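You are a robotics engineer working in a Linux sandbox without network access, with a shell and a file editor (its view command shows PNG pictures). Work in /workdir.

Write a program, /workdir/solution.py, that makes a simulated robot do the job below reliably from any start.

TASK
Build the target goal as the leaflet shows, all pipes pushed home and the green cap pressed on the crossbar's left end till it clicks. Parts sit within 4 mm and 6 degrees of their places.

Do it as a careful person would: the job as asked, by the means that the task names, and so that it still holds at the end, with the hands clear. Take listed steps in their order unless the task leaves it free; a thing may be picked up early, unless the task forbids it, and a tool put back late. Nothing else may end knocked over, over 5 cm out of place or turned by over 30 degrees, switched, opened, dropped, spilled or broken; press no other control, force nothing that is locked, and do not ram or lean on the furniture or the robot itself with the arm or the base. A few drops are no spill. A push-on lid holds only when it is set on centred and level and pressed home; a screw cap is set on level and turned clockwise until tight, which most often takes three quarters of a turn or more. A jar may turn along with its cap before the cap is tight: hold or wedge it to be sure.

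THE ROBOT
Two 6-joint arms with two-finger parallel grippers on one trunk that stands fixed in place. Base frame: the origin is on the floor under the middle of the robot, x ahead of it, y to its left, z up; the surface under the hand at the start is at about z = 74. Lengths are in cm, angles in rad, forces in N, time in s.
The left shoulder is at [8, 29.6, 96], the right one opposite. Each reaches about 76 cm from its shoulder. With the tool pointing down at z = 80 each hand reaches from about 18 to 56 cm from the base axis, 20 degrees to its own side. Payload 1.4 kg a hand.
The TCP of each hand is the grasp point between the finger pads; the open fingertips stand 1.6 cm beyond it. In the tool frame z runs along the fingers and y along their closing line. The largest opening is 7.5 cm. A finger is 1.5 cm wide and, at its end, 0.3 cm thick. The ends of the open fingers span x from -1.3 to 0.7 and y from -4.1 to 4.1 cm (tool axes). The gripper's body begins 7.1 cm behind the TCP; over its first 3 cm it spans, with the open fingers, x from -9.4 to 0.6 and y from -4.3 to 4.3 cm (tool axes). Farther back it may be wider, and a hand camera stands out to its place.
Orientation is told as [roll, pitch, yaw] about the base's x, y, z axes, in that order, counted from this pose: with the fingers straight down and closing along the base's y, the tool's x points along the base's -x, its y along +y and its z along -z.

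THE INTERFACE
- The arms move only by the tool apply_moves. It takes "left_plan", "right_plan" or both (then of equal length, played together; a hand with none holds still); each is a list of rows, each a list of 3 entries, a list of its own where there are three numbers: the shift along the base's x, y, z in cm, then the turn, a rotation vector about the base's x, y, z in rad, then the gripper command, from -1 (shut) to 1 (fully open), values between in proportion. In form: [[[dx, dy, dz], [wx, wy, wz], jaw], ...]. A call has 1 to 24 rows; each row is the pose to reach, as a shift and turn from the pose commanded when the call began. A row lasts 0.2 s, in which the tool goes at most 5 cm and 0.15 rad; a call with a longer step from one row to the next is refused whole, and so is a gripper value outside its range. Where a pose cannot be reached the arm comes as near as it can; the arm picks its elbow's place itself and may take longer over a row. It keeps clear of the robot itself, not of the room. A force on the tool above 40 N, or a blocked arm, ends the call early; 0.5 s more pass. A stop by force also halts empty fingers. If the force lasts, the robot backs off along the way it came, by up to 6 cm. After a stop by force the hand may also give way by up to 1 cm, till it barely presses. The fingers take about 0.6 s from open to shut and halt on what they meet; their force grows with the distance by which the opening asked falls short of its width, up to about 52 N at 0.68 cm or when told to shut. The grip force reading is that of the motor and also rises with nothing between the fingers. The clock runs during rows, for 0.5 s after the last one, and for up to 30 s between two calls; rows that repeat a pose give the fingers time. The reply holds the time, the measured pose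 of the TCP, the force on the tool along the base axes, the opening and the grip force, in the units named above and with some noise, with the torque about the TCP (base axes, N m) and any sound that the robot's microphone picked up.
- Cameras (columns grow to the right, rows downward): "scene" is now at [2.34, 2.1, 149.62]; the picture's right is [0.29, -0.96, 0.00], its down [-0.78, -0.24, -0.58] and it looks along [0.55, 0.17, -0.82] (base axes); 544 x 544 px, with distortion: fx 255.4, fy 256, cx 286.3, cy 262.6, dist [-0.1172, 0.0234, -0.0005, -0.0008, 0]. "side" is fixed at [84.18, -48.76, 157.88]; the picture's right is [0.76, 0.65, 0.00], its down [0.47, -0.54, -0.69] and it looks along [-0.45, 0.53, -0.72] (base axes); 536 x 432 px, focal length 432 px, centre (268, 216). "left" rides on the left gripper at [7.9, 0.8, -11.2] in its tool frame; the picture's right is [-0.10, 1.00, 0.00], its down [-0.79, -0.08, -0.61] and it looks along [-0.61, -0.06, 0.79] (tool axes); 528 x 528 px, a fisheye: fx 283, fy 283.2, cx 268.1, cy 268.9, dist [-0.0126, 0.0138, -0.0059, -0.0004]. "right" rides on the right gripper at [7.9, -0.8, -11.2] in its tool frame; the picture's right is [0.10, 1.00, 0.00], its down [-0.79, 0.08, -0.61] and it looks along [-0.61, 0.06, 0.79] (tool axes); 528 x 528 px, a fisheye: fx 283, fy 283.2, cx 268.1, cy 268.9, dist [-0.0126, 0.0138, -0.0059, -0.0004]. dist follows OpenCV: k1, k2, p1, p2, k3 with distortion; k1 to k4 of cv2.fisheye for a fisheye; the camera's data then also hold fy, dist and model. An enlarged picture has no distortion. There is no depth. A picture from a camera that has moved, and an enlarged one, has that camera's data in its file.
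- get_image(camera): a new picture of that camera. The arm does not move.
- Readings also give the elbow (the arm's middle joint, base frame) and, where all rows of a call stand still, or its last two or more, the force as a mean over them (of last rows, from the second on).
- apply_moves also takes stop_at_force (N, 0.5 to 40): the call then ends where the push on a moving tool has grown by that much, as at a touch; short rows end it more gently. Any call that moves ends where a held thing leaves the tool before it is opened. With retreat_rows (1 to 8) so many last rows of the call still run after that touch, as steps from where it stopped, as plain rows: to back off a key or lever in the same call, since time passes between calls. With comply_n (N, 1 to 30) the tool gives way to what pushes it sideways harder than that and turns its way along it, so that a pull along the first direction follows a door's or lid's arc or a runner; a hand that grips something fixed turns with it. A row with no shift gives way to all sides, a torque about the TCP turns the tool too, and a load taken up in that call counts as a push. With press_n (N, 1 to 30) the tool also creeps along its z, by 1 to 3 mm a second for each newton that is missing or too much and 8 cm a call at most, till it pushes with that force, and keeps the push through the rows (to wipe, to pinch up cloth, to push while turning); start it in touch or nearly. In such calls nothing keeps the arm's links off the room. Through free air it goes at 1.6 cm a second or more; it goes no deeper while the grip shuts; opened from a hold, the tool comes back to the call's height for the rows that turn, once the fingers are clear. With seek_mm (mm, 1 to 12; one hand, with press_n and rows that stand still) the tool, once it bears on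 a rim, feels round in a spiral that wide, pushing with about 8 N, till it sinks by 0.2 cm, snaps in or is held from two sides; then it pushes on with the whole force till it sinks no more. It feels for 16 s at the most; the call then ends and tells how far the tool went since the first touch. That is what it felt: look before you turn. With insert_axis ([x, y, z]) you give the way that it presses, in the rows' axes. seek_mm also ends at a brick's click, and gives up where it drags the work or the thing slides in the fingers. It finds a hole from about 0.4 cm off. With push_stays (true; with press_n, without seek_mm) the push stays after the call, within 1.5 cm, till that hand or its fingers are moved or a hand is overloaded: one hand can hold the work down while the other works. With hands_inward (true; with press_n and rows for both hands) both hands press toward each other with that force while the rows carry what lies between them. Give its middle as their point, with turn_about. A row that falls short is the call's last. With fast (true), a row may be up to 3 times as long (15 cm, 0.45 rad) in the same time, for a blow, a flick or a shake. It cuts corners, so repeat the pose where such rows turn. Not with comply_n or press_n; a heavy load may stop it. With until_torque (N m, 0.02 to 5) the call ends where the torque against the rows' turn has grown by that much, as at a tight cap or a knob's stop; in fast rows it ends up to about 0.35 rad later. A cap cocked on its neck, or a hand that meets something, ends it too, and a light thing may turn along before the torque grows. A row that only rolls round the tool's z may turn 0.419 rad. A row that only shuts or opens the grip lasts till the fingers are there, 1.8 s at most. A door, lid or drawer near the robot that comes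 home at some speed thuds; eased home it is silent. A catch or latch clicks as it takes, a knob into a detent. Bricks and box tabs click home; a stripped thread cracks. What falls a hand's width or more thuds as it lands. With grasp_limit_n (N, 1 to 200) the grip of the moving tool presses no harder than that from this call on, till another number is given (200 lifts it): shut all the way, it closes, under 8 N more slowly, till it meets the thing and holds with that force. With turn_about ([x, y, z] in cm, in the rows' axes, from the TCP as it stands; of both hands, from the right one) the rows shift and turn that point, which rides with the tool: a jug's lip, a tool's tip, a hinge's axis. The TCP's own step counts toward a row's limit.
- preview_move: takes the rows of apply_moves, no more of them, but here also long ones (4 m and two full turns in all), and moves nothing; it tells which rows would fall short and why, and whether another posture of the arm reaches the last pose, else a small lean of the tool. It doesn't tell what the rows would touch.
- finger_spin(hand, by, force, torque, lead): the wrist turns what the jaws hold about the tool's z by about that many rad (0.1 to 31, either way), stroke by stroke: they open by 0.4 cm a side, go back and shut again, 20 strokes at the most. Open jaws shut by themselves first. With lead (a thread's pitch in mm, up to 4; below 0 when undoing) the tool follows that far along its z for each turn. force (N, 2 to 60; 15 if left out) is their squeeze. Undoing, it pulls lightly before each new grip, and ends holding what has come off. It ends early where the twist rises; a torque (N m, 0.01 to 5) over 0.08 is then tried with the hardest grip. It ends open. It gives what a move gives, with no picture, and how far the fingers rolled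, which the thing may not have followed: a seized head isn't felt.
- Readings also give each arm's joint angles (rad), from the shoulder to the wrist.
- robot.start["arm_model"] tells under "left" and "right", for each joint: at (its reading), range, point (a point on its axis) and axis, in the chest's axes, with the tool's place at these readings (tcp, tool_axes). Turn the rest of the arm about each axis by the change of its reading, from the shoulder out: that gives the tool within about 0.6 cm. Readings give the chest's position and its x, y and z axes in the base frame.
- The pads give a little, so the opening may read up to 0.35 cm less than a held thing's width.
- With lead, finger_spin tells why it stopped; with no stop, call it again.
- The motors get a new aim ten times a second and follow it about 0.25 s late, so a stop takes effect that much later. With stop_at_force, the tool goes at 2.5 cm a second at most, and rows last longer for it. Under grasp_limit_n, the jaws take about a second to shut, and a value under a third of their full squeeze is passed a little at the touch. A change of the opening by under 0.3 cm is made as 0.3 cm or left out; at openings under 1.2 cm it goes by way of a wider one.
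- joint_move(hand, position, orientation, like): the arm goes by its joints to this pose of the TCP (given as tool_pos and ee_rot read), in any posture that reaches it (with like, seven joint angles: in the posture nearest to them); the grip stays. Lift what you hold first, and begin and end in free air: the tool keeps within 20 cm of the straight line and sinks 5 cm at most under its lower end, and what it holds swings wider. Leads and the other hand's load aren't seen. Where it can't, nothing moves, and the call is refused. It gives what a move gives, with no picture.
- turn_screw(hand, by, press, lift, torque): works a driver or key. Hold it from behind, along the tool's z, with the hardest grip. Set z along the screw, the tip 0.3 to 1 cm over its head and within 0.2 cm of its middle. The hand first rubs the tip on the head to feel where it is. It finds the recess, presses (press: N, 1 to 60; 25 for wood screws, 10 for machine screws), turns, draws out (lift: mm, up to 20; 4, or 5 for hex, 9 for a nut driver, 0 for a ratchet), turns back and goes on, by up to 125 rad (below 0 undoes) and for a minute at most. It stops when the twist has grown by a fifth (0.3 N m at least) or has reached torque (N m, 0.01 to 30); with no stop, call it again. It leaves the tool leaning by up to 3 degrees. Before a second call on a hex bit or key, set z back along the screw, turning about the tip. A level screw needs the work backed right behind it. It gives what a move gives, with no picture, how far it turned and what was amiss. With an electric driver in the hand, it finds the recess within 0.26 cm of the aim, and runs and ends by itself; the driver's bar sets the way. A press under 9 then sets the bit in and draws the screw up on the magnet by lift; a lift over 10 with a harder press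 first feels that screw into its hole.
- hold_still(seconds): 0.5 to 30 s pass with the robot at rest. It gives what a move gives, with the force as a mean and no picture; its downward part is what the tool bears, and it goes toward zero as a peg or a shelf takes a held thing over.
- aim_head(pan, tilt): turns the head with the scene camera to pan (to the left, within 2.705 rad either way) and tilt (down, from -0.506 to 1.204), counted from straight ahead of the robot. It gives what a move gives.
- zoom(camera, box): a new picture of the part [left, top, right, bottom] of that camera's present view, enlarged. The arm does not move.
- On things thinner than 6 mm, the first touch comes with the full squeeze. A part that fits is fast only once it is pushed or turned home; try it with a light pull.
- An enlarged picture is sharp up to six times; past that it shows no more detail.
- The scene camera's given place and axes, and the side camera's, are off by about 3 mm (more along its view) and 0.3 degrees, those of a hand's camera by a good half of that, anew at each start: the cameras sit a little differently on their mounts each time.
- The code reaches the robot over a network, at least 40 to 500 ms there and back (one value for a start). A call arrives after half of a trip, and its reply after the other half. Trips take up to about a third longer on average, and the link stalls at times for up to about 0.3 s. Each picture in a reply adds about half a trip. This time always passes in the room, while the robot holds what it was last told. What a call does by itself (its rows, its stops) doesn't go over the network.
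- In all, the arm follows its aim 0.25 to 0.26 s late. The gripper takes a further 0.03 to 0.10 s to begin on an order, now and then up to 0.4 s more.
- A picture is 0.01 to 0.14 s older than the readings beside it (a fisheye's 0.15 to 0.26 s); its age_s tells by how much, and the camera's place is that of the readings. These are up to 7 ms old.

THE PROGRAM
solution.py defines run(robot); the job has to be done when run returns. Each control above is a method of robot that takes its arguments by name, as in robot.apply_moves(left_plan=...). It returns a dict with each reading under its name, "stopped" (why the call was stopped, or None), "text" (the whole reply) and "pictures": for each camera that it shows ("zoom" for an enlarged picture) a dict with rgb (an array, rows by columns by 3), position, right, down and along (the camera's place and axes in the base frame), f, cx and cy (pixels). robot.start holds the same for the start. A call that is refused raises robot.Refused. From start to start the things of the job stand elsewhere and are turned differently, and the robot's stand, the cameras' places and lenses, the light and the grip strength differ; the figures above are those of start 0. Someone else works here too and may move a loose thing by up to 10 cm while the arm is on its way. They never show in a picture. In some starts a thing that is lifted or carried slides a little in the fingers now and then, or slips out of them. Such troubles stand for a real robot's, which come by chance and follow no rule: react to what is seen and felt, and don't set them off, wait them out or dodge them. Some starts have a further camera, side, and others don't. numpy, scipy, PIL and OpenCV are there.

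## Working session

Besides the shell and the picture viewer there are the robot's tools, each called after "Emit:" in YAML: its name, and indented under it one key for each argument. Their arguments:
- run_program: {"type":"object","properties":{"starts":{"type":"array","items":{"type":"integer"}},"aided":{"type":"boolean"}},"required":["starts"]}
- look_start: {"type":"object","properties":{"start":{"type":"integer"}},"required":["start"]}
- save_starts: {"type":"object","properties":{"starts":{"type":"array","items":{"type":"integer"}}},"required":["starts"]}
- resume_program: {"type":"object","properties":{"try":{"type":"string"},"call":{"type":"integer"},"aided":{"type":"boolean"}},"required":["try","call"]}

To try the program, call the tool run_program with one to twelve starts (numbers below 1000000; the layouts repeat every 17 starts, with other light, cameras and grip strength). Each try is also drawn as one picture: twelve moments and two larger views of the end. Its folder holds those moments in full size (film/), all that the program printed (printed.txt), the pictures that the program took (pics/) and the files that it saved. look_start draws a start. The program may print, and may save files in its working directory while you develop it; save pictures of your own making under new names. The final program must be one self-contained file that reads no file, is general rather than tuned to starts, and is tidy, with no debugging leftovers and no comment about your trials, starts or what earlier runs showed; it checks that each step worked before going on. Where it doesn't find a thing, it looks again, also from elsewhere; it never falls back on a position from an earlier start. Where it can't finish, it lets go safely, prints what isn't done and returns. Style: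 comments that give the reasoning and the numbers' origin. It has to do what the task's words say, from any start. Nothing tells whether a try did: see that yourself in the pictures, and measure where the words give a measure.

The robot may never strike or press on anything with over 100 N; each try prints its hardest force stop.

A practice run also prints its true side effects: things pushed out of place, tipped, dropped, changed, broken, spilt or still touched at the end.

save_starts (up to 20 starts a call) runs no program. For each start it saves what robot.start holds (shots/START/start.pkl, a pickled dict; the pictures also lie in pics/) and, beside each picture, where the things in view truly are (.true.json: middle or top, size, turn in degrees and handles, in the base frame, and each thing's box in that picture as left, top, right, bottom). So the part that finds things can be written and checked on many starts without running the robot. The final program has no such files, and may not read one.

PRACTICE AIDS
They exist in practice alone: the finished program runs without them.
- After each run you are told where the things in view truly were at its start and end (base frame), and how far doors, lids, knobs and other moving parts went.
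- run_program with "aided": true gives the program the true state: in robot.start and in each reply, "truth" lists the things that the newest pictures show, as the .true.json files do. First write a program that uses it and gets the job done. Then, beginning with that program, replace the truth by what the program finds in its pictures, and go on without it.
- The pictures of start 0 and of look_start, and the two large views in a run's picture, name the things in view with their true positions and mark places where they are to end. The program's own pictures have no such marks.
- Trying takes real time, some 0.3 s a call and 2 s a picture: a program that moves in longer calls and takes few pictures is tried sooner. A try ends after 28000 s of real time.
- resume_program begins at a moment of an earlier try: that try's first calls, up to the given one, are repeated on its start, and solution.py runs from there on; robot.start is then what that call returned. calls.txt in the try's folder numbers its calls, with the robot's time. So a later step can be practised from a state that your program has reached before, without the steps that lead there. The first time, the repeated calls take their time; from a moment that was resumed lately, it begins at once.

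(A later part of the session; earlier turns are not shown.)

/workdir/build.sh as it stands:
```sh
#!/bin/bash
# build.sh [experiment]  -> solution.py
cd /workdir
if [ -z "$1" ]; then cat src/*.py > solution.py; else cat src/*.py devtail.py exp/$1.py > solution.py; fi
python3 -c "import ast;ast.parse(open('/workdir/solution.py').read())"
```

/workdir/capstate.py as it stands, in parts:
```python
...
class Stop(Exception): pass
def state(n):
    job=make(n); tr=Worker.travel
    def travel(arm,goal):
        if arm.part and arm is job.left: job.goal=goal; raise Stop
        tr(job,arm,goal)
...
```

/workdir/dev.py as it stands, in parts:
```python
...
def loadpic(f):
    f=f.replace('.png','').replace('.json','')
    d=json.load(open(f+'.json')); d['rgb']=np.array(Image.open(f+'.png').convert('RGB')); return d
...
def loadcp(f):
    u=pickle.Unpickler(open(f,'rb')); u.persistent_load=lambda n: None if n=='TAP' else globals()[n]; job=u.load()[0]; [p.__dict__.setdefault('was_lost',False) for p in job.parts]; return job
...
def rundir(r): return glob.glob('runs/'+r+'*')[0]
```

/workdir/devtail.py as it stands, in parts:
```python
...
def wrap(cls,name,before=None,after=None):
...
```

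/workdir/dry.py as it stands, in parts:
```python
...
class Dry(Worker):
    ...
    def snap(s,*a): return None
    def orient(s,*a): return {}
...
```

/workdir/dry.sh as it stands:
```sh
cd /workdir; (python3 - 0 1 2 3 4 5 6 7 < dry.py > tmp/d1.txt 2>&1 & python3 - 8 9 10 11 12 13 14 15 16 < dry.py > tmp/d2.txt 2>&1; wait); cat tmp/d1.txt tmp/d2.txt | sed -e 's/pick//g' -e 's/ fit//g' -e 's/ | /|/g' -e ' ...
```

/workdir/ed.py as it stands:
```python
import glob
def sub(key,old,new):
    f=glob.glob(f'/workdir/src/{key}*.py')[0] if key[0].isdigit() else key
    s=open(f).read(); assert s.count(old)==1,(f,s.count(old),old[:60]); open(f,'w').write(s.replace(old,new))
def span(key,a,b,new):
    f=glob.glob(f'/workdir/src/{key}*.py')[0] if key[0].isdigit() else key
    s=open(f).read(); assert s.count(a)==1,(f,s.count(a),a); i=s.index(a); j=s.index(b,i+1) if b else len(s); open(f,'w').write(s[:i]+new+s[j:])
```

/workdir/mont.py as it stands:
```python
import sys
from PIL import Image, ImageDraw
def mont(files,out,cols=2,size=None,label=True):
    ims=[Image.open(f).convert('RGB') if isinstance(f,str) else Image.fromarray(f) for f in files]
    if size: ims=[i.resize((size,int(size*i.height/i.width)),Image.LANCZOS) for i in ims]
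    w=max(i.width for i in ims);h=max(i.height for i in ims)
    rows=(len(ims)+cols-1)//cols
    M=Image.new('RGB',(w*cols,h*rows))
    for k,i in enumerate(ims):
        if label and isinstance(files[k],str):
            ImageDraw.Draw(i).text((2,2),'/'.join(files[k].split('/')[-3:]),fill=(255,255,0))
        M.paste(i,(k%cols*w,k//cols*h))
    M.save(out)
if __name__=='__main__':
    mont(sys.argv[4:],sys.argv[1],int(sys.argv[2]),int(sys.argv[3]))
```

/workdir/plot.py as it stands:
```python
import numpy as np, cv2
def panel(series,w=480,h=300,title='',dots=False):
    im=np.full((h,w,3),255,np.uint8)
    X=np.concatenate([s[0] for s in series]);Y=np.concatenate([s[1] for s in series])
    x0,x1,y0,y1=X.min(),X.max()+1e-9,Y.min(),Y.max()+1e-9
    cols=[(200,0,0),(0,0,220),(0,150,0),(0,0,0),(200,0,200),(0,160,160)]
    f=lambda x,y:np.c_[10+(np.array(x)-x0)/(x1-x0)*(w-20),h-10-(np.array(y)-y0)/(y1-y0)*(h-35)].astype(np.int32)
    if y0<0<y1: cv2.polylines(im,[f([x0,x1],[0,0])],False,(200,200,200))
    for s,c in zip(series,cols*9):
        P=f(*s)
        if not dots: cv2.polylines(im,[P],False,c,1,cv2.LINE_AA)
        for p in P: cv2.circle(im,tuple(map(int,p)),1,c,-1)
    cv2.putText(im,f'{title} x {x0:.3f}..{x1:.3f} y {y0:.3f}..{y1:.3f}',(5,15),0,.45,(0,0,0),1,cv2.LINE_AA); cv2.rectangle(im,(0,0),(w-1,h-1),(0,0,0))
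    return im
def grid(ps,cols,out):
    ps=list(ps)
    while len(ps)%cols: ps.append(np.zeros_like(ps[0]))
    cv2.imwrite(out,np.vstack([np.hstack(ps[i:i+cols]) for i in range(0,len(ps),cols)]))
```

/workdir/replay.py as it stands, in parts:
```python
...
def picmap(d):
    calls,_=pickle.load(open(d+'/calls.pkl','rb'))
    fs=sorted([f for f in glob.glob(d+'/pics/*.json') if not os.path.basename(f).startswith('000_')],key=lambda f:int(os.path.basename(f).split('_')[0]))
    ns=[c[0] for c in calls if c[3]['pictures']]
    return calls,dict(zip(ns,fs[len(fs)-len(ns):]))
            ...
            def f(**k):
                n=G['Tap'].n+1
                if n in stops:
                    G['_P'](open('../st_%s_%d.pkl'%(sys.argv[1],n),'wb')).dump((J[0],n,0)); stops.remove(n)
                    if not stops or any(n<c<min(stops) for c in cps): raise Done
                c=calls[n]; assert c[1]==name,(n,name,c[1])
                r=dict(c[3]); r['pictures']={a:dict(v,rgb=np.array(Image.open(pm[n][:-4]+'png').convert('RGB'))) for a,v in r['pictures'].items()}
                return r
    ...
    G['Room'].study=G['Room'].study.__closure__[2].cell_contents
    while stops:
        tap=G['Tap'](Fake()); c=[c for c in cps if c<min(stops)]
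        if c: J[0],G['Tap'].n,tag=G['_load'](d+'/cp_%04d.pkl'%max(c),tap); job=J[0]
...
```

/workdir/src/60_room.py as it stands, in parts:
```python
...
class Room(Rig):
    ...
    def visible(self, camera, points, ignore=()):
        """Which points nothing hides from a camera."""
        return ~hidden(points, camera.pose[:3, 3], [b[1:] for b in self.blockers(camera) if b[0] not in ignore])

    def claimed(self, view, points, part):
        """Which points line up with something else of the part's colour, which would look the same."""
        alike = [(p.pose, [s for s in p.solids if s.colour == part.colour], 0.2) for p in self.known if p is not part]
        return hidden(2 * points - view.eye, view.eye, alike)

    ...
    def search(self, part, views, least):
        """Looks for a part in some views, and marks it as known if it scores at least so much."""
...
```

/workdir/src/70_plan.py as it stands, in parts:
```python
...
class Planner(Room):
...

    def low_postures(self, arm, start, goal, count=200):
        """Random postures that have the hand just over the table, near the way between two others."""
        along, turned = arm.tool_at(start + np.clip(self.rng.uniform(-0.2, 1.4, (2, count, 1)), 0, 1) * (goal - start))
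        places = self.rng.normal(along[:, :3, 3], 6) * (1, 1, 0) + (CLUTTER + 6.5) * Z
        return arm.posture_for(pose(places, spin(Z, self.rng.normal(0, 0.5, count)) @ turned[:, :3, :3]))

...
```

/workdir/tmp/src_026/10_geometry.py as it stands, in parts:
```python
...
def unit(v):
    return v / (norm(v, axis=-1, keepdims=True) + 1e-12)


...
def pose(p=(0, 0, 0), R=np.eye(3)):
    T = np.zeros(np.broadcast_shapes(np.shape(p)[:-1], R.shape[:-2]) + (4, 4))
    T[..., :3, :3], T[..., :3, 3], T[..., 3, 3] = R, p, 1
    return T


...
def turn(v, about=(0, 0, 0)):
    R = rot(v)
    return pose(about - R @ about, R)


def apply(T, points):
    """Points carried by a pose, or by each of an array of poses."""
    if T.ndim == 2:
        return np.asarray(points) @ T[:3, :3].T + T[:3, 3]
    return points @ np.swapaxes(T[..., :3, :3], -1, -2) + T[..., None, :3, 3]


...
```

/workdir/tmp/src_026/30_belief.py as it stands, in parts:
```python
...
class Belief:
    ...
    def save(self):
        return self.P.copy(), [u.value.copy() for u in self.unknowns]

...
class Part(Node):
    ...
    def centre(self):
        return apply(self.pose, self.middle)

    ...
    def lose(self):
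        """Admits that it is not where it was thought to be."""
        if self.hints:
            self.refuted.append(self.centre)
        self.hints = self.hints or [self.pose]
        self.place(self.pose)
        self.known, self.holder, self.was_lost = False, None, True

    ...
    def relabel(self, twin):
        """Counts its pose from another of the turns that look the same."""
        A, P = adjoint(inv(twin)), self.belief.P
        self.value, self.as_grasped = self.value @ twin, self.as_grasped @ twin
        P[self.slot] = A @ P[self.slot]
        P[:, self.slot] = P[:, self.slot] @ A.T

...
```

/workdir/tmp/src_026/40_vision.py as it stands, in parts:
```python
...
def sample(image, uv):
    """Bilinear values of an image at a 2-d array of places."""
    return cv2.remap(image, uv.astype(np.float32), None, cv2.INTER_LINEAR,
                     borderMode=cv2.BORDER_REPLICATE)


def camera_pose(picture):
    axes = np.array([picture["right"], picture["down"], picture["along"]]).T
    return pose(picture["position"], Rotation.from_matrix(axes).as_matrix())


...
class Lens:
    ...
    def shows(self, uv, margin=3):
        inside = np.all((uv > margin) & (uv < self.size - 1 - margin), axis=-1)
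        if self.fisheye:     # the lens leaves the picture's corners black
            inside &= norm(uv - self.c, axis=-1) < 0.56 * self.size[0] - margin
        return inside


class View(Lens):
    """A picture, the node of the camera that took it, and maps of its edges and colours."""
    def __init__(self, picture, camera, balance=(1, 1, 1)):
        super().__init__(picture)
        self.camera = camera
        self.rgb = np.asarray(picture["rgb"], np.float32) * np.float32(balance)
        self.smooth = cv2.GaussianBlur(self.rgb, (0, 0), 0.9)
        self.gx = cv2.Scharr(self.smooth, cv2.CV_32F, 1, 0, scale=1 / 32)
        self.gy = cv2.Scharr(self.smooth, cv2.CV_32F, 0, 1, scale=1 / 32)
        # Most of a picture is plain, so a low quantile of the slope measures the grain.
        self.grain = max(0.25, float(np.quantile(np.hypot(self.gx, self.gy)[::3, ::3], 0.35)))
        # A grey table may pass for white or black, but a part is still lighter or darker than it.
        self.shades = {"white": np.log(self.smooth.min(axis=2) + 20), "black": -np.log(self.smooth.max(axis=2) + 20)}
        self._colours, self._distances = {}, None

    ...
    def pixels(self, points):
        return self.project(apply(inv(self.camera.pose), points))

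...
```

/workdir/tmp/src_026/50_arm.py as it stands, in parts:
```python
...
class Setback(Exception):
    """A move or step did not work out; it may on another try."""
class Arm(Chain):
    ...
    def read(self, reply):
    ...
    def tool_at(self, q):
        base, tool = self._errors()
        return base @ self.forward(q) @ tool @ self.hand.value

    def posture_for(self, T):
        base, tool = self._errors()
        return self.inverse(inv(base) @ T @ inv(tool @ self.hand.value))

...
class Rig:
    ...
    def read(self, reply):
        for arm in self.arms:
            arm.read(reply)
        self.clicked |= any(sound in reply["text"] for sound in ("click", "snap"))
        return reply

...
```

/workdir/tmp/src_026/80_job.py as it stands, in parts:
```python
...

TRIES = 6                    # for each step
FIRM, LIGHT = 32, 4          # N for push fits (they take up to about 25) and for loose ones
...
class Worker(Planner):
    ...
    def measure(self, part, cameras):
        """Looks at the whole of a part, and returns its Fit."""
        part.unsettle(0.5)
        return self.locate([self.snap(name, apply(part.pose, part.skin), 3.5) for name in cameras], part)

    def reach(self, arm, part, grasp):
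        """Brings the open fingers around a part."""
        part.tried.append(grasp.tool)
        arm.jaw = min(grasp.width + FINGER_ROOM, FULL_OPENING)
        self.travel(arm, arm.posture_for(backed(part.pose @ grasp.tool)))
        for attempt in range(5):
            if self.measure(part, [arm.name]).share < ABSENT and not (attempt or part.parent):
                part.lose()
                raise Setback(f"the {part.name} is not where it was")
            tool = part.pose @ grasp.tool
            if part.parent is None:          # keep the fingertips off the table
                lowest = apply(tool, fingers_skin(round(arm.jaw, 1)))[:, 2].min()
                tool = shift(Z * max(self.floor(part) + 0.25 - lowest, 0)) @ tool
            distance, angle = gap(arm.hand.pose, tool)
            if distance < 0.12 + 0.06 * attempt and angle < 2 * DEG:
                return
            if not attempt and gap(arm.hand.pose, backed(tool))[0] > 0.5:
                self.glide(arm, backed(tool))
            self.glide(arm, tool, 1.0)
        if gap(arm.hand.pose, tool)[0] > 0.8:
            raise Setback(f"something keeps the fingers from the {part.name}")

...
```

```bash
cd /workdir && cat > tmp/e.py <<'E'
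from ed import *
span('70','''    def low_postures(self''','''    def travel(''','''    def low_postures(self, arm, start, goal, count=600):
        """Random postures that have the hand low over the table, near the way between two others."""
        shares = np.clip(self.rng.uniform(-0.2, 1.4, (2, count, 1)), 0, 1)
        along, turned = arm.tool_at(start + shares * (goal - start))
        places = np.c_[self.rng.normal(along[:, :2, 3], 5), CLUTTER + self.rng.uniform(6, 9, count)]
        strays = Rotation.from_rotvec(self.rng.normal(0, (0.3, 0.3, 0.5), (count, 3))).as_matrix()
        return arm.posture_for(pose(places, strays @ turned[:, :3, :3]))

''')
E
python3 - < tmp/e.py
python3 - <<'E'
s=open('/workdir/replay.py').read()
s=s.replace("    while stops:\n","    if os.environ.get('HOOK'): exec(open('/workdir/'+os.environ['HOOK']).read(),G)\n    while stops:\n")
open('/workdir/replay.py','w').write(s)
E
cat > tmp/hook.py <<'E'
def _bore(s,r,c,dt,views,parts,*a):
    if len(parts)!=1 or 'cap' not in parts[0].name or not r or QUIET[0]: return
    cap=parts[0]
    for view in views:
        eye=apply(inv(cap.pose),view.eye); top=eye[2]>1; end=Z*CAP_HEIGHT*top; sin=abs(unit(eye-end)[2])
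        rings=np.array([apply(cap.pose,end+rr*ROUND[:,:3,0]) for rr in (1.28,0.85)])
        seen=s.visible(view.camera,rings[0],[cap])&s.visible(view.camera,rings[1],[cap])&view.shows(view.pixels(rings[0]))
        if seen.mean()<.5: continue
        sh=sample(np.log(view.smooth.max(2)+5),view.pixels(rings)); d=(sh[0]-sh[1])[seen]
        print('B',view.n,cap.colour,'dome' if top else 'open','sin %.2f px/cm %.0f seen %.1f fit %.2f  med %.2f abs %.2f'%(sin,view.f[0]/norm(eye),seen.mean(),r[cap].share,np.median(d),np.median(abs(d))))
wrap(Room,'refit',after=_bore)
E
for r in 026_start78 026_start75 026_start68 025_start70 025_start65 026_start82; do c=($(ls runs/$r/cp_* | sed -e 's/.*cp_0*//' -e 's/.pkl//')); last=${c[16]:-960}; HOOK=tmp/hook.py python3 - $r $((c[4]-1)),$((c[5]-1)),$((last-1)) < replay.py | sed "s/^B/$r/" > tmp/b_$r.txt & [ $(jobs -r | wc -l) -ge 2 ] && wait -n; done; wait; cat tmp/b_0*.txt | awk '$4=="open"' | cut -c5- | head -60; cat tmp/b_0*.txt | awk '$4=="dome" && $6>0.25' | sort -k14 -g | cut -c5- | (head -5; echo ...; tail -40)
```

```text
start65 284 black open sin 0.01 px/cm 22 seen 0.8 fit 0.87  med 0.05 abs 0.06
start70 875 green open sin 0.89 px/cm 48 seen 1.0 fit 0.85  med 1.17 abs 1.17
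start70 877 green open sin 0.80 px/cm 48 seen 1.0 fit 0.46  med 0.75 abs 0.75
start70 879 green open sin 0.81 px/cm 48 seen 1.0 fit 0.56  med 0.76 abs 0.76
start70 883 green open sin 0.81 px/cm 20 seen 0.6 fit 0.54  med 1.19 abs 1.19
start68 222 black open sin 0.02 px/cm 24 seen 0.8 fit 0.90  med 0.21 abs 0.21
start75 257 black open sin 1.00 px/cm 50 seen 1.0 fit 0.77  med 0.73 abs 0.73
start75 259 black open sin 0.99 px/cm 51 seen 1.0 fit 0.75  med 0.65 abs 0.65
start75 261 black open sin 1.00 px/cm 52 seen 1.0 fit 0.72  med 0.65 abs 0.65
start75 265 black open sin 0.97 px/cm 20 seen 0.8 fit 0.72  med 0.25 abs 0.27
start75 302 black open sin 0.03 px/cm 20 seen 1.0 fit 0.68  med -0.02 abs 0.09
start75 307 black open sin 0.04 px/cm 21 seen 1.0 fit 0.74  med 0.17 abs 0.17
start75 311 black open sin 0.04 px/cm 34 seen 1.0 fit 0.81  med 0.26 abs 0.26
start75 312 black open sin 0.00 px/cm 23 seen 0.5 fit 0.81  med 0.02 abs 0.15
start75 314 black open sin 0.05 px/cm 41 seen 1.0 fit 0.86  med 0.33 abs 0.33
start75 320 black open sin 0.06 px/cm 42 seen 0.9 fit 0.81  med 0.33 abs 0.33
start75 1118 green open sin 0.21 px/cm 26 seen 1.0 fit 0.68  med 0.14 abs 0.14
start75 1121 green open sin 0.18 px/cm 26 seen 1.0 fit 0.71  med 0.11 abs 0.11
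start75 1124 green open sin 0.17 px/cm 27 seen 1.0 fit 0.66  med 0.22 abs 0.22
start75 1131 green open sin 0.16 px/cm 27 seen 1.0 fit 0.71  med 0.26 abs 0.26
start78 266 black open sin 0.01 px/cm 23 seen 0.8 fit 0.91  med 0.04 abs 0.05
start78 897 green open sin 0.25 px/cm 27 seen 1.0 fit 0.78  med 0.01 abs 0.04
start78 900 green open sin 0.22 px/cm 27 seen 1.0 fit 0.75  med 0.04 abs 0.05
start78 903 green open sin 0.22 px/cm 27 seen 0.8 fit 0.73  med 0.14 abs 0.14
start78 906 green open sin 0.22 px/cm 27 seen 0.8 fit 0.73  med 0.13 abs 0.13
start78 910 green open sin 0.21 px/cm 27 seen 0.5 fit 0.71  med 0.14 abs 0.14
start78 914 green open sin 0.21 px/cm 27 seen 0.5 fit 0.69  med 0.11 abs 0.11
start78 917 green open sin 0.23 px/cm 27 seen 0.6 fit 0.62  med 0.06 abs 0.07
start78 921 green open sin 0.21 px/cm 27 seen 0.6 fit 0.67  med 0.09 abs 0.09
start78 925 green open sin 0.21 px/cm 27 seen 0.6 fit 0.64  med 0.04 abs 0.07
start78 929 green open sin 0.20 px/cm 27 seen 0.6 fit 0.67  med 0.04 abs 0.07
start78 932 green open sin 0.21 px/cm 27 seen 0.6 fit 0.72  med 0.05 abs 0.07
start78 936 green open sin 0.20 px/cm 27 seen 0.6 fit 0.66  med 0.08 abs 0.08
start78 940 green open sin 0.20 px/cm 27 seen 0.6 fit 0.65  med 0.07 abs 0.07
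start78 944 green open sin 0.20 px/cm 27 seen 0.6 fit 0.67  med 0.07 abs 0.07
start78 947 green open sin 0.20 px/cm 27 seen 0.6 fit 0.70  med 0.06 abs 0.07
start78 951 green open sin 0.20 px/cm 27 seen 0.5 fit 0.71  med 0.10 abs 0.10
start78 956 green open sin 0.21 px/cm 27 seen 0.6 fit 0.72  med 0.07 abs 0.09
start82 272 black open sin 0.00 px/cm 15 seen 1.0 fit 0.81  med -0.01 abs 0.05
start82 928 green open sin 0.45 px/cm 26 seen 1.0 fit 0.66  med 0.39 abs 0.39
start82 931 green open sin 0.43 px/cm 26 seen 1.0 fit 0.64  med 0.31 abs 0.31
start82 934 green open sin 0.41 px/cm 26 seen 0.6 fit 0.64  med 0.89 abs 0.89
start82 937 green open sin 0.42 px/cm 26 seen 0.6 fit 0.65  med 0.80 abs 0.80
start82 297 black dome sin 0.91 px/cm 18 seen 0.8 fit 0.69  med -0.44 abs 0.44
start82 301 black dome sin 0.95 px/cm 75 seen 0.7 fit 0.80  med -0.40 abs 0.40
start82 277 black dome sin 0.94 px/cm 71 seen 0.7 fit 0.71  med -0.34 abs 0.34
start82 259 black dome sin 0.98 px/cm 45 seen 1.0 fit 0.75  med -0.32 abs 0.32
start82 261 black dome sin 0.94 px/cm 43 seen 1.0 fit 0.80  med -0.32 abs 0.32
...
start78 214 black dome sin 0.30 px/cm 47 seen 0.7 fit 0.83  med 0.19 abs 0.19
start78 261 black dome sin 0.43 px/cm 19 seen 0.8 fit 0.92  med 0.20 abs 0.37
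start68 868 green dome sin 0.40 px/cm 19 seen 0.6 fit 0.60  med 0.21 abs 0.22
start75 348 black dome sin 0.64 px/cm 44 seen 0.8 fit 0.87  med 0.21 abs 0.21
start75 350 black dome sin 0.63 px/cm 44 seen 0.8 fit 0.87  med 0.21 abs 0.21
start70 263 black dome sin 0.40 px/cm 48 seen 0.7 fit 0.89  med 0.22 abs 0.38
start75 384 black dome sin 0.31 px/cm 44 seen 0.8 fit 0.83  med 0.22 abs 0.30
start70 207 black dome sin 0.34 px/cm 18 seen 0.8 fit 0.85  med 0.24 abs 0.36
start75 364 black dome sin 0.28 px/cm 48 seen 1.0 fit 0.79  med 0.24 abs 0.24
start75 366 black dome sin 0.28 px/cm 48 seen 1.0 fit 0.76  med 0.24 abs 0.24
start75 368 black dome sin 0.29 px/cm 47 seen 1.0 fit 0.76  med 0.25 abs 0.25
start78 224 black dome sin 0.31 px/cm 46 seen 0.7 fit 0.91  med 0.25 abs 0.27
start82 926 green dome sin 0.41 px/cm 18 seen 0.8 fit 0.49  med 0.26 abs 0.28
start70 256 black dome sin 0.40 px/cm 18 seen 0.7 fit 0.80  med 0.27 abs 0.40
start65 978 green dome sin 0.28 px/cm 18 seen 0.6 fit 0.75  med 0.29 abs 0.29
start75 374 black dome sin 0.30 px/cm 19 seen 0.8 fit 0.83  med 0.30 abs 0.37
start75 353 black dome sin 0.63 px/cm 18 seen 0.6 fit 0.93  med 0.31 abs 0.31
start75 356 black dome sin 0.63 px/cm 18 seen 0.6 fit 0.84  med 0.40 abs 0.40
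start78 877 green dome sin 0.30 px/cm 47 seen 1.0 fit 0.40  med 0.72 abs 0.72
start78 879 green dome sin 0.30 px/cm 47 seen 1.0 fit 0.42  med 0.75 abs 0.75
start78 902 green dome sin 0.31 px/cm 44 seen 0.6 fit 0.73  med 0.77 abs 0.77
start78 931 green dome sin 0.31 px/cm 44 seen 0.6 fit 0.72  med 0.79 abs 0.79
start78 920 green dome sin 0.31 px/cm 43 seen 0.6 fit 0.67  med 0.82 abs 0.82
start78 924 green dome sin 0.31 px/cm 44 seen 0.6 fit 0.64  med 0.84 abs 0.84
start78 939 green dome sin 0.31 px/cm 44 seen 0.6 fit 0.65  med 0.84 abs 0.84
start78 916 green dome sin 0.31 px/cm 45 seen 0.6 fit 0.62  med 0.85 abs 0.85
start78 950 green dome sin 0.32 px/cm 43 seen 0.6 fit 0.71  med 0.86 abs 0.86
start78 913 green dome sin 0.31 px/cm 43 seen 0.6 fit 0.69  med 0.87 abs 0.87
start78 882 green dome sin 0.28 px/cm 19 seen 0.6 fit 0.79  med 0.88 abs 0.88
start78 905 green dome sin 0.31 px/cm 44 seen 0.6 fit 0.73  med 0.88 abs 0.88
start78 943 green dome sin 0.31 px/cm 44 seen 0.6 fit 0.67  med 0.88 abs 0.88
start78 909 green dome sin 0.31 px/cm 43 seen 0.6 fit 0.71  med 0.89 abs 0.89
start78 928 green dome sin 0.31 px/cm 44 seen 0.6 fit 0.67  med 0.90 abs 0.90
start78 946 green dome sin 0.31 px/cm 44 seen 0.6 fit 0.70  med 0.91 abs 0.91
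start78 955 green dome sin 0.31 px/cm 46 seen 0.6 fit 0.72  med 0.91 abs 0.91
start78 935 green dome sin 0.31 px/cm 44 seen 0.6 fit 0.66  med 0.93 abs 0.93
start78 899 green dome sin 0.30 px/cm 44 seen 0.7 fit 0.75  med 0.99 abs 0.99
start78 896 green dome sin 0.30 px/cm 41 seen 0.7 fit 0.78  med 1.04 abs 1.04
start78 895 green dome sin 0.28 px/cm 19 seen 0.7 fit 0.59  med 1.27 abs 1.27
start78 875 green dome sin 0.44 px/cm 46 seen 1.0 fit 0.95  med 1.29 abs 1.29
```

```bash
cd /workdir && cat > tmp/hook.py <<'E'
def _col(s,r,c,dt,views,parts,*a):
    cap=[p for p in s.parts if p.name=='green cap'][0]
    if QUIET[0] or cap not in r or r[cap].share<.6: return
    for view in views:
        out=[]
        for pts,ig in ((apply(cap.pose,np.random.default_rng(0).uniform(-.7,.7,(60,3))+Z),[cap]),(apply(s.frame.pose,np.random.default_rng(0).uniform((-6.5,-10,.4),(4,10,.41),(200,3))),[])):
            uv=view.pixels(pts); ok=view.shows(uv)&s.visible(view.camera,pts,ig)
            if ok.sum()<15: break
            hsv=cv2.cvtColor(sample(view.smooth,uv[None,ok])/255,cv2.COLOR_RGB2HSV)[0]
            out.append('h%3.0f s%.2f v%.2f'%tuple(np.median(hsv,0))+' (s %.2f-%.2f h %.0f-%.0f)'%(*np.quantile(hsv[:,1],(.15,.85)),*np.quantile(hsv[:,0],(.15,.85))))
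        else: print('B',view.n,int(view.f[0]),'cap',out[0],'plate',out[1])
wrap(Room,'refit',after=_col)
E
for r in 026_start78 026_start75 026_start68 025_start70 025_start65 026_start82; do c=($(ls runs/$r/cp_* | sed -e 's/.*cp_0*//' -e 's/.pkl//')); HOOK=tmp/hook.py python3 - $r $((c[15]+40)) < replay.py | sed "s/^B/$r/" | awk 'NR%2==1' | head -4 > tmp/b_$r.txt & [ $(jobs -r | wc -l) -ge 2 ] && wait -n; done; wait; cat tmp/b_0*.txt | cut -c5-
```

```text
start65 965 726 cap h136 s0.52 v0.53 (s 0.46-0.58 h 136-137) plate h145 s0.42 v0.34 (s 0.39-0.45 h 144-147)
start70 858 695 cap h135 s0.47 v0.58 (s 0.40-0.55 h 129-135) plate h142 s0.40 v0.33 (s 0.37-0.43 h 140-144)
start68 859 770 cap h134 s0.44 v0.67 (s 0.39-0.53 h 124-136) plate h143 s0.42 v0.41 (s 0.38-0.44 h 141-144)
start75 1012 812 cap h136 s0.56 v0.48 (s 0.48-0.60 h 135-138) plate h145 s0.43 v0.29 (s 0.39-0.46 h 143-146)
start75 1041 776 cap h136 s0.64 v0.38 (s 0.60-0.66 h 135-137) plate h145 s0.44 v0.31 (s 0.42-0.46 h 142-146)
start78 831 826 cap h138 s0.50 v0.55 (s 0.42-0.58 h 126-139) plate h147 s0.43 v0.33 (s 0.40-0.45 h 145-149)
start78 860 283 cap h130 s0.54 v0.19 (s 0.42-0.58 h 123-132) plate h146 s0.45 v0.33 (s 0.42-0.47 h 145-147)
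start82 880 724 cap h134 s0.52 v0.51 (s 0.45-0.59 h 134-135) plate h143 s0.42 v0.32 (s 0.39-0.45 h 142-144)
start82 900 868 cap h134 s0.57 v0.19 (s 0.48-0.62 h 132-135) plate h145 s0.41 v0.29 (s 0.40-0.43 h 144-146)
```

```bash
cd /workdir && cat > tmp/e.py <<'E'
from ed import *
sub('40','''        self.shades = {"white": np.log(self.smooth.min(axis=2) + 20), "black": -np.log(self.smooth.max(axis=2) + 20)}
''','''        # Likewise the green cap is greener than the frame's plate.
        logs = np.log(self.smooth + 20)
        self.shades = {"white": logs.min(axis=2), "black": -logs.max(axis=2),
                       "green": 1.5 * (logs[..., 1] - logs[..., ::2].max(axis=2))}
''')
sub('60','''        alike = [(p.pose, [s for s in p.solids if s.colour == part.colour], 0.2) for p in self.known if p is not part]
''','''        if part.hints and part.name == "green cap":      # it may have rolled onto the plate
            return np.zeros(len(points), bool)
        alike = [(p.pose, [s for s in p.solids if s.colour == part.colour], 0.2) for p in self.known if p is not part]
''')
sub('80','''        for attempt in range(5):
            if self.measure(part, [arm.name]).share < ABSENT and not (attempt or part.parent):
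                part.lose()
                raise Setback(f"the {part.name} is not where it was")
''','''        # Without the giver's view, an error between the hands would be taken for a shift in its fingers.
        cameras = [arm.name, part.holder.name] if part.holder else [arm.name]
        for attempt in range(5):
            result = self.measure(part, cameras[:1] if attempt else cameras)
            if result.share < ABSENT and not (attempt or part.parent):
                part.lose()
                raise Setback(f"the {part.name} is not where it was")
            if "cap" in part.name and part.was_lost and result.share > FITS:
                self.tell_ends(part, arm)
''')
sub('80','''    def reach(self, arm, part, grasp):''','''    def tell_ends(self, cap, arm):
        """A cap's outline is the same either way round, but its bore is about half as bright as the
        rim around it, whereas its dome is nearly even."""
        view = self.snap(arm.name, [cap.centre], 5)
        sight = unit(apply(inv(cap.pose), view.eye) - cap.middle)
        dome_expected = sight[2] > 0
        rings = np.array([apply(cap.pose, dome_expected * CAP_HEIGHT * Z + r * ROUND[:, :3, 0]) for r in (0.85, 1.28)])
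        seen = self.visible(arm.camera, rings[1], [cap])
        if abs(sight[2]) > 0.33 and seen.mean() > 0.5:
            darker = np.median(np.subtract(*sample(view.shades["black"], view.pixels(rings[:, seen]))))
            if darker > 0.3 if dome_expected else darker < 0.08:
                cap.relabel(turn(Y * np.pi, cap.middle))
                raise Setback(f"the {cap.name} is the other way round")

    def reach(self, arm, part, grasp):''')
E
python3 - < tmp/e.py
cat > tmp/hook.py <<'E'
def _bore(s,r,c,dt,views,parts,*a):
    if len(parts)!=1 or 'cap' not in parts[0].name or not r or QUIET[0]: return
    cap=parts[0]
    for view in views:
        eye=apply(inv(cap.pose),view.eye); top=eye[2]>1; end=Z*CAP_HEIGHT*top; sin=abs(unit(eye-Z)[2])
        rings=np.array([apply(cap.pose,end+rr*ROUND[:,:3,0]) for rr in (1.28,0.85)])
        seen=s.visible(view.camera,rings[0],[cap])
        if seen.mean()<=.5 or sin<.33 or view.f[0]/norm(eye)<30 or r[cap].share<FITS: continue
        o=[]
        for k in (5,20):
            sh=sample(np.log(view.smooth.max(2)+k),view.pixels(rings)); o.append(np.median((sh[0]-sh[1])[seen]))
        print('B',view.n,cap.colour,'dome' if top else 'open','sin %.2f  %.2f %.2f'%(sin,*o))
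wrap(Room,'refit',after=_bore)
E
for r in 026_start78 026_start75 026_start68 025_start70 025_start65 026_start82; do c=($(ls runs/$r/cp_* | sed -e 's/.*cp_0*//' -e 's/.pkl//')); last=${c[16]:-905}; HOOK=tmp/hook.py python3 - $r $((c[4]-1)),$((c[5]-1)),$((last-1)) < replay.py | sed "s/^B/$r/" > tmp/b_$r.txt & [ $(jobs -r | wc -l) -ge 2 ] && wait -n; done; wait; cat tmp/b_0*.txt | awk '$4=="open"' | cut -c5- | head -60; cat tmp/b_0*.txt | awk '$4=="dome"' | sort -k8 -g | cut -c5- | tail -16
```

```text
start70 875 green open sin 0.90  1.17 0.78
start70 877 green open sin 0.83  0.75 0.43
start70 879 green open sin 0.83  0.76 0.44
start75 257 black open sin 1.00  0.73 0.36
start75 259 black open sin 1.00  0.65 0.33
start75 261 black open sin 1.00  0.65 0.30
start75 381 black dome sin 0.36  0.17 0.13
start70 269 black dome sin 0.46  0.18 0.14
start70 280 black dome sin 0.46  0.19 0.14
start75 348 black dome sin 0.68  0.21 0.15
start75 350 black dome sin 0.67  0.21 0.15
start78 214 black dome sin 0.36  0.19 0.15
start70 263 black dome sin 0.46  0.22 0.16
start75 384 black dome sin 0.37  0.22 0.16
start75 364 black dome sin 0.34  0.24 0.17
start75 366 black dome sin 0.34  0.24 0.17
start75 368 black dome sin 0.35  0.25 0.18
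start78 224 black dome sin 0.37  0.25 0.18
start78 902 green dome sin 0.37  0.77 0.51
start78 896 green dome sin 0.36  1.04 0.65
start78 899 green dome sin 0.37  0.99 0.66
start78 875 green dome sin 0.48  1.29 1.02
```

```bash
cd /workdir && cat > tmp/e.py <<'E'
from ed import *
sub('80','if darker > 0.3 if dome_expected else darker < 0.08:','if (darker > 0.28) if dome_expected else (darker < 0.12):')
sub('80','''            if distance < 0.12 + 0.06 * attempt and angle < 2 * DEG:
                return
''','''            if distance < 0.12 + 0.06 * attempt and angle < 2 * DEG:
                return
            if distance * attempt > 2.4 and part.holder:     # one hand is only pushing the other away
                break
''')
sub('80','TRIES = 6 ','TRIES = 8 ')
E
python3 - < tmp/e.py; python3 - 025_start84 982 < replay.py; python3 - 026_start78 870,971 < replay.py
cat > tmp/a.py <<'E'
from dev import *
for r,n in (('025_start84',982),('026_start78',870),('026_start78',971)):
    j=loadcp('tmp/st_%s_%d.pkl'%(r,n)); calls,pm=picmap(rundir(r)); cap=[p for p in j.parts if p.name=='green cap'][0]
    views=[]
    for k in range(n,n+3):
        pic=loadpic(pm[k]); j.head.value=camera_pose(pic); views.append(View(pic,j.scene,j.balances['scene'])); j.orient(views[-1],j.known)
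    sup=Room.suppose; L=[]
    def s2(s,p,T,v): r=sup(s,p,T,v); L.append((round(r,2),p.centre.round(1).tolist(),p.pose[:3,2].round(1).tolist())); return r
    Room.suppose=s2; t=time.time(); j.search(cap,views,.35); Room.suppose=sup
    print(r,n,cap.known,cap.centre,cap.pose[:3,2],time.time()-t); [print('   ',l) for l in sorted(L)[::-1][:6]]
E
python3 - < tmp/a.py
```

```text
025_start84 982 True [ 53.631 -14.497  75.55 ] [ 0.969 -0.247 -0.   ] 1.3247151374816895
    (np.float64(0.73), [53.6, -14.5, 75.6], [0.9, -0.3, -0.0])
    (np.float64(0.72), [53.6, -14.5, 75.6], [1.0, -0.2, -0.0])
    (np.float64(0.71), [53.7, -14.6, 75.5], [-0.9, 0.3, 0.0])
    (np.float64(0.69), [53.6, -14.5, 75.6], [1.0, -0.3, 0.0])
    (np.float64(0.65), [53.9, -14.6, 75.1], [-0.0, -0.0, -1.0])
    (np.float64(0.64), [53.7, -14.5, 75.5], [-1.0, 0.3, -0.0])
026_start78 870 True [ 28.967 -14.72   74.734] [ 0.001 -0.001  1.   ] 1.540306568145752
    (np.float64(0.77), [28.9, -14.7, 75.0], [0.0, -0.0, 1.0])
    (np.float64(0.76), [28.9, -14.7, 75.0], [-0.0, 0.0, -1.0])
    (np.float64(0.75), [29.0, -14.7, 74.7], [0.0, -0.0, 1.0])
    (np.float64(0.74), [28.9, -14.7, 75.0], [0.0, -0.0, 1.0])
    (np.float64(0.71), [28.9, -14.7, 75.0], [-0.0, 0.0, -1.0])
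    (np.float64(0.63), [28.6, -14.6, 75.6], [0.8, -0.6, -0.0])
026_start78 971 True [47.323  4.02  74.933] [-0.128 -0.992 -0.   ] 1.6661796569824219
    (np.float64(0.38), [47.3, 4.0, 75.0], [-0.1, -1.0, -0.0])
    (np.float64(0.38), [47.3, 4.0, 74.9], [-0.1, -1.0, -0.0])
    (0, [47.7, -3.7, 75.3], [-0.0, 0.0, 1.0])
    (0, [47.7, -3.7, 75.3], [0.0, -0.0, -1.0])
    (0, [47.3, -4.0, 75.7], [0.8, -0.6, -0.0])
    (0, [47.3, -4.0, 75.7], [-0.9, 0.4, 0.0])
```

```bash
cd /workdir && cat > tmp/a.py <<'E'
from dev import *
calls,pm=picmap(rundir('026_start78'))
ims=[Image.open(pm[k][:-4]+'png').convert('RGB') for k in (871,972)]
w=ims[0].size[0]; box=[int(w*x) for x in (.33,.33,.63,.63)]
out=Image.new('RGB',(1000,500)); [out.paste(im.crop(box).resize((500,500),Image.BICUBIC),(500*i,0)) for i,im in enumerate(ims)]; out.save('tmp/m.png')
E
python3 - < tmp/a.py
```

```text
(no output)
```

View /workdir/tmp/m.png

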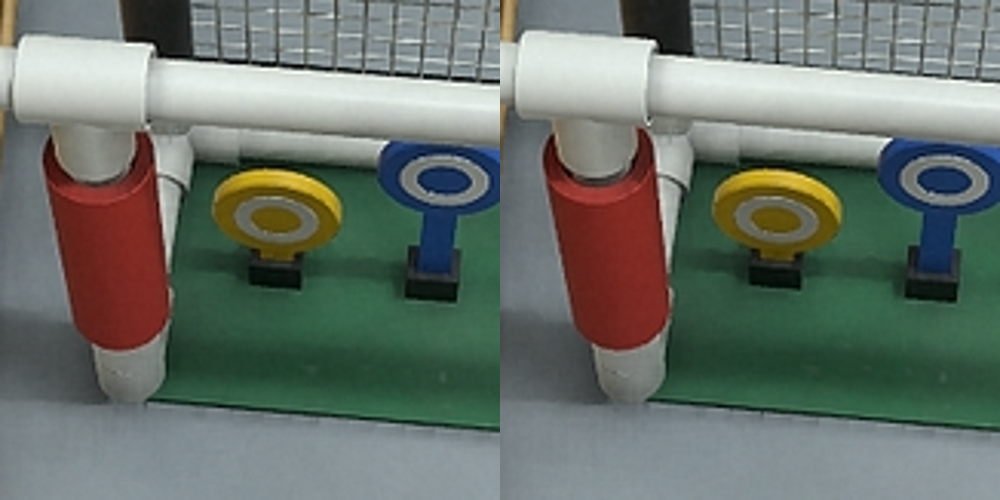

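```bash
cd /workdir && for d in runs/02[56]*; do echo $d; tac $d/log.txt | sed '/TRUE frame/q' | grep -E "TRUE (crossbar|tee)" | sed -e 's/  */ /g' -e 's/.*TRUE//' -e 's/\] \[[^]]*\]$/]/' | cut -c1-120; done; grep -h -i "end cap\|goal end" runs/026*/printed.txt | head -3
```

```text
runs/025_start61
 tee [-6.03 12.44 20.2 ] yaw 0.0 tilt 1.0 [17.5 22.9] believed [-5.94 12.48 20.06]
 tee [ -5.93 -12.49 20.2 ] yaw 0.0 tilt 1.0 [17.5 22.9] believed [ -6.03 -12.44 20.07]
 crossbar [-6.02 -0.13 21.3 ] yaw 90.0 tilt 90.0 [19.5 23.2] believed [-5.99 0.11 21.29]
runs/025_start62
 tee [-6.09 12.51 20.2 ] yaw 0.0 tilt 2.0 [17.5 22.9] believed [-6.02 12.55 20.08]
 tee [ -6.05 -12.35 20.2 ] yaw 0.0 tilt 0.0 [17.5 22.9] believed [ -6.1 -12.36 20.08]
 crossbar [-6.11 -0.03 21.3 ] yaw 90.0 tilt 90.0 [19.3 23.3] believed [-6.06 0.19 21.35]
runs/025_start64
 tee [ -6.05 -12.48 20.2 ] yaw 0.0 tilt 1.0 [17.5 22.9] believed [ -6. -12.44 20.08]
 tee [-6.15 12.43 20.2 ] yaw 1.0 tilt 1.0 [17.5 22.9] believed [-6.02 12.45 20.1 ]
 crossbar [-6.12 -0.18 21.3 ] yaw 90.0 tilt 90.0 [19.3 23.4] believed [-6.03 0.05 21.34]
runs/025_start65
 tee [-6.23 12.48 20.2 ] yaw 1.0 tilt 1.0 [17.5 22.9] believed [-6.14 12.5 20.09]
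 tee [ -5.82 -12.46 20.2 ] yaw 1.0 tilt 0.0 [17.5 22.9] believed [ -5.86 -12.47 20.06]
 crossbar [-6.05 -0.15 21.3 ] yaw 271.0 tilt 90.0 [19.4 23.2] believed [-5.94 -0.06 21.34]
runs/025_start70
 tee [-6.11 12.4 20.2 ] yaw 0.0 tilt 1.0 [17.5 22.9] believed [-6.16 12.37 20.06]
 tee [ -5.94 -12.38 20.2 ] yaw 0.0 tilt 0.0 [17.5 22.9] believed [ -5.85 -12.45 20.09]
 crossbar [-5.97 -0.03 21.3 ] yaw 270.0 tilt 90.0 [19.4 23.2] believed [-5.86 0.03 21.36]
runs/025_start84
 tee [ -6.02 -12.3 20.2 ] yaw -1.0 tilt 1.0 [17.5 22.9] believed [ -5.96 -12.37 20.07]
 tee [-5.78 12.7 20.2 ] yaw 0.0 tilt 1.0 [17.5 22.9] believed [-5.8 12.68 20.06]
 crossbar [-5.9 -0.1 21.3] yaw -90.0 tilt 90.0 [19.5 23.2] believed [-5.88 -0.02 21.32]
runs/026_start68
 tee [-6.14 12.38 20.2 ] yaw 0.0 tilt 1.0 [17.5 22.9] believed [-6.09 12.4 20.08]
 tee [ -6.2 -12.41 20.2 ] yaw 0.0 tilt 1.0 [17.5 22.9] believed [ -6.07 -12.39 20.05]
 crossbar [-6.23 -0.06 21.3 ] yaw -90.0 tilt 90.0 [19.9 22.8] believed [-6.08 0.18 21.32]
runs/026_start75
 tee [-6. 12.6 20.2] yaw 0.0 tilt 1.0 [17.5 22.9] believed [-6.01 12.58 20.06]
 tee [ -6.1 -12.5 20.2] yaw -1.0 tilt 1.0 [17.5 22.9] believed [ -5.93 -12.5 20.07]
 crossbar [-6. -0.1 21.4] yaw 270.0 tilt 90.0 [19.3 23.4] believed [-6. 0.09 21.33]
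runs/026_start76
 tee [-6.21 12.51 20.2 ] yaw 0.0 tilt 1.0 [17.5 22.9] believed [-6.14 12.55 20.06]
 tee [ -6.14 -12.48 20.2 ] yaw 0.0 tilt 0.0 [17.5 22.9] believed [ -6.09 -12.43 20.06]
 crossbar [-6.21 -0.14 21.3 ] yaw 90.0 tilt 90.0 [19.3 23.4] believed [-6.13 0.11 21.29]
runs/026_start78
 tee [-5.93 12.45 20.2 ] yaw 0.0 tilt 0.0 [17.5 22.9] believed [-5.72 12.52 19.99]
 tee [ -5.93 -12.49 20.2 ] yaw 0.0 tilt 0.0 [17.5 22.9] believed [ -5.94 -12.47 20.02]
 crossbar [-5.89 -0.42 21.3 ] yaw 90.0 tilt 90.0 [19.4 23.2] believed [-5.85 -0.37 21.26]
runs/026_start82
 tee [-6.13 12.49 20.2 ] yaw 1.0 tilt 0.0 [17.5 22.9] believed [-5.94 12.56 20. ]
 tee [ -6.23 -12.43 20.2 ] yaw 1.0 tilt 1.0 [17.5 22.9] believed [ -6.14 -12.41 20.04]
 crossbar [-6.17 -0.07 21.3 ] yaw 270.0 tilt 90.0 [19.4 23.3] believed [-6.03 0.13 21.28]
runs/026_start84
 tee [-6.08 12.61 20.2 ] yaw 0.0 tilt 1.0 [17.5 22.9] believed [-5.96 12.59 20.07]
 tee [ -6.22 -12.59 20.2 ] yaw -1.0 tilt 1.0 [17.5 22.9] believed [ -6.12 -12.53 20.06]
 crossbar [-6.1 -0.19 21.3 ] yaw -90.0 tilt 90.0 [19.3 23.4] believed [-6.08 0.89 21.39]
```

```bash
cd /workdir && time bash dry.sh | cut -c1-260
```

```text
0 0s:L 33/70 44/51|sL> 23N|nR>|bL|bR 23N|yL|oL|bR 33/57|lL 32/66 33/65|lL 27N|pL|pL|tL|tL|cL> [s35 a34] [s37 a19]|gR put L NO74/56 GAP[4.0, 4.0, 4.0] lee0.21/0.22
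1 0s:L 33/64|sL>|nR|bR 24N|bR|yR|oR|bR 24/58|lL 27N|lL 27N|pL|pL|tR|tR|cR [s40 a21] [s74 a27]|gR put L NO66/47 GAP[4.0, 4.0, 4.0] lee0.29/0.27
2 0s:L 25/59|sL|nR|bR|bR|yR 33/78|oR 33/84|bR 33/58|lL>|lL 24N|pL|pL|tR|tR|cL> [s48 a20] [s45 a20]|gR> NO64/69 GAP[4.0, 4.0, 4.0] lee0.92/0.18
3 0s:R|sL>|nR|bR|bR|yR 33/73|oR|bR 25/52|lL|lR 33/56|pL|pR|tR|tR|cR [s39 a26] [s37 a11]|gR> NO69/66 GAP[4.0, 4.0, 4.0] lee0.80/0.17
4 0s:L|sR 33/64 33/63|nR|bR|bR|yR|oR|bR 25/52|lR 25N|lL 21N|pL|pL|tR|tR|cR [s42 a25] [s74 a34]|gR put L NO66/57 GAP[4.0, 4.0, 4.0] lee0.29/0.14
5 0s:L|sL 27N|nR|bR|bR|yR 33/78|oR 33/85|bR 33/84|lL>|lL>|pL|pL|tR|tR put R|cR [s87 a33] [s74 a16]|gR> NO61/60 GAP[4.0, 4.0, 4.0] lee0.56/0.22
6 0s:L|sL>|nR>|bR 26N|bR|yR 33/83|oR|bR 25/53|lL 27N|lL 25N|pL|pL|tR put L|tR|cR [s40 a27] [s76 a34]|gR put L NO67/53 GAP[4.0, 4.0, 4.0] lee0.27/0.17
7 0s:L> 18N|sL> 33/54 27N|nR|bR>> 18N|bR 26N|yR|oR|bR 25/54|lL 33/57|lR 32/67 NO88/27|pL|pL put R|tR put L 26N|tR|cR [s36 a0] [s34 a29]|gR> NO74/57 27N GAP[4.0, 4.0, -0.0] lee0.89/0.24
8 0s:L|sL>|nR|bR 27N|bR|yR|oR 32/79|bR 25/51|lL 33/68|lR 33/56|pL|pL|tR|tR|cR [s39 a38] [s41 a24]|gR put L NO67/61 GAP[4.0, 4.0, 4.0] lee0.17/0.16
9 0s:L> 22N|sL>|nR|bR put L 26N|bR|yR 32/85|oR|bR 24/54|lL|lR 33/52 44/55|pL|pL|tR put L|tR|cR [s37 a1] [s35 a30]|gR put L NO72/57 GAP[4.0, 4.0, 4.0] lee0.31/0.29
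10 0s:L|sL>|nR|bR 26N|bR|yR|oR 33/78|bR 25/51|lL 33/65|lR 33/55|pL|pL|tR|tR|cL> [s41 a23] [s40 a23]|gR put L NO67/52 GAP[4.0, 4.0, 4.0] lee0.21/0.16
11 0s:L|sL>|nR>|bR 27N|bR|yR 33/82|oR|bR 24/52|lL 21N|lL 22N|pL|pL|tR|tR|cR [s40 a39] [s42 a25]|gR put L NO66/61 GAP[4.0, 4.0, 4.0] lee0.16/0.16
12 0s:L|sL>|nR>|bL 33/74|bR|yL|oL|bR 24/57|lL|lL|pL|pL|tL|tR|cL> [s38 a0] [s33 a15]|gR> NO77/80 GAP[4.0, 4.0, 4.0] lee0.40/0.43
13 0s:L|sL>|nR|bR|bR|yR 32/85|oR|bR 32/55|lL>|lL 24N|pL|pL|tR|tR|cR [s75 a59] 25/57 [s42 a16]|gR put L NO66/56 GAP[4.0, 4.0, 4.0] lee0.21/0.16
14 0s:L 33/64|sL>|nR|bL|bR|yR 33/80|oR 33/67|bR 33/57|lL 43/65|lL|pL|pL|tL 26N|tR|cL> [s44 a5] [s40 a20]|gR put L NO70/65 GAP[4.0, 4.0, 4.0] lee0.06/0.34
15 0s:L 33/56|sR 33/54|nR|bR 26N|bR|yR 33/84|oR|bR 25/57|lL 27N|lL 24N|pL|pL|tL|tR put R|cL> [s43 a17] [s40 a17]|gR put L NO67/62 GAP[4.0, 4.0, 4.0] lee0.16/0.17
16 0s:L> 22N|sL>|nR|bR put L 26N|bR put R|yR 33/85|oR|bR 25/54|lL|lR 33/52 44/55|pL|pL|tR put L|tR|cL> [s35 a15] [s34 a30]|gR put L NO71/57 GAP[4.0, 4.0, 4.0] lee0.31/0.29
real	9m1.710s
user	15m22.882s
sys	0m1.035s
```

```bash
cd /workdir && ./build.sh f1 && cat resume.txt
```

```text
/workdir/runs/026_start78/cp_0830.pkl
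```

Emit:
resume_program:
  try: "026_start78"
  call: 830
  aided: true

```text
start 78: the program ran to its end; ended at 1965 s after 119 calls; force stops 0; side effects: none; picture: runs/034_start78/film.png
truly, at the start (base frame, cm): goal frame middle [46.0, -6.0, 76.9], turned -96.0 degrees; long pipe middle [37.5, 23.1, 76.9], turned -90.0 degrees; short pipe middle [56.0, 23.2, 76.9], turned -90.0 degrees; post pad middle [32.5, 34.3, 80.1], turned 24.0 degrees; tee fitting middle [31.8, -28.0, 77.3], turned -90.0 degrees; slip cap middle [44.7, -28.4, 75.7], turned 167.0 degrees; long pipe middle [37.5, 17.6, 76.9], turned -90.0 degrees; short pipe middle [56.0, 17.7, 76.9], turned -90.0 degrees; post pad middle [42.4, 34.8, 80.1], turned 175.0 degrees; tee fitting middle [39.3, -28.0, 77.3], turned -90.0 degrees; slip cap middle [50.2, -32.4, 75.7], turned 180.0 degrees; net panel middle [44.8, -43.5, 78.6], turned 0.0 degrees; yellow target middle [44.8, -36.5, 78.4], turned -90.0 degrees; blue target middle [54.8, -36.5, 80.4], turned -90.0 degrees; orange target middle [34.8, -36.5, 78.4], turned -90.0 degrees; crossbar middle [45.9, 28.7, 76.9], turned -90.0 degrees
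truly, at the end (base frame, cm): goal frame middle [46.0, -6.0, 76.9], turned -96.0 degrees; long pipe middle [38.8, -17.8, 85.4], turned 72.0 degrees; short pipe middle [50.8, -19.0, 83.4], turned -169.0 degrees; post pad middle [38.9, -17.8, 85.4], turned -85.0 degrees; tee fitting middle [38.8, -17.8, 94.2], turned -96.0 degrees; slip cap middle [53.2, 5.9, 89.2], turned 129.0 degrees; long pipe middle [41.2, 7.1, 85.4], turned 130.0 degrees; post pad middle [41.3, 7.1, 85.4], turned 112.0 degrees; tee fitting middle [41.2, 7.1, 94.2], turned -96.0 degrees; slip cap middle [50.8, -19.0, 89.2], turned -79.0 degrees; net panel middle [52.0, -6.6, 83.9], turned 84.0 degrees; yellow target middle [46.2, 0.8, 78.2], turned -96.0 degrees; blue target middle [45.5, -6.0, 80.2], turned -96.0 degrees; orange target middle [44.8, -12.7, 78.2], turned 84.0 degrees; crossbar middle [39.9, -5.4, 95.3], turned -6.0 degrees; end cap middle [41.5, 10.6, 95.3], turned 174.0 degrees
missing [] setbacks []
```

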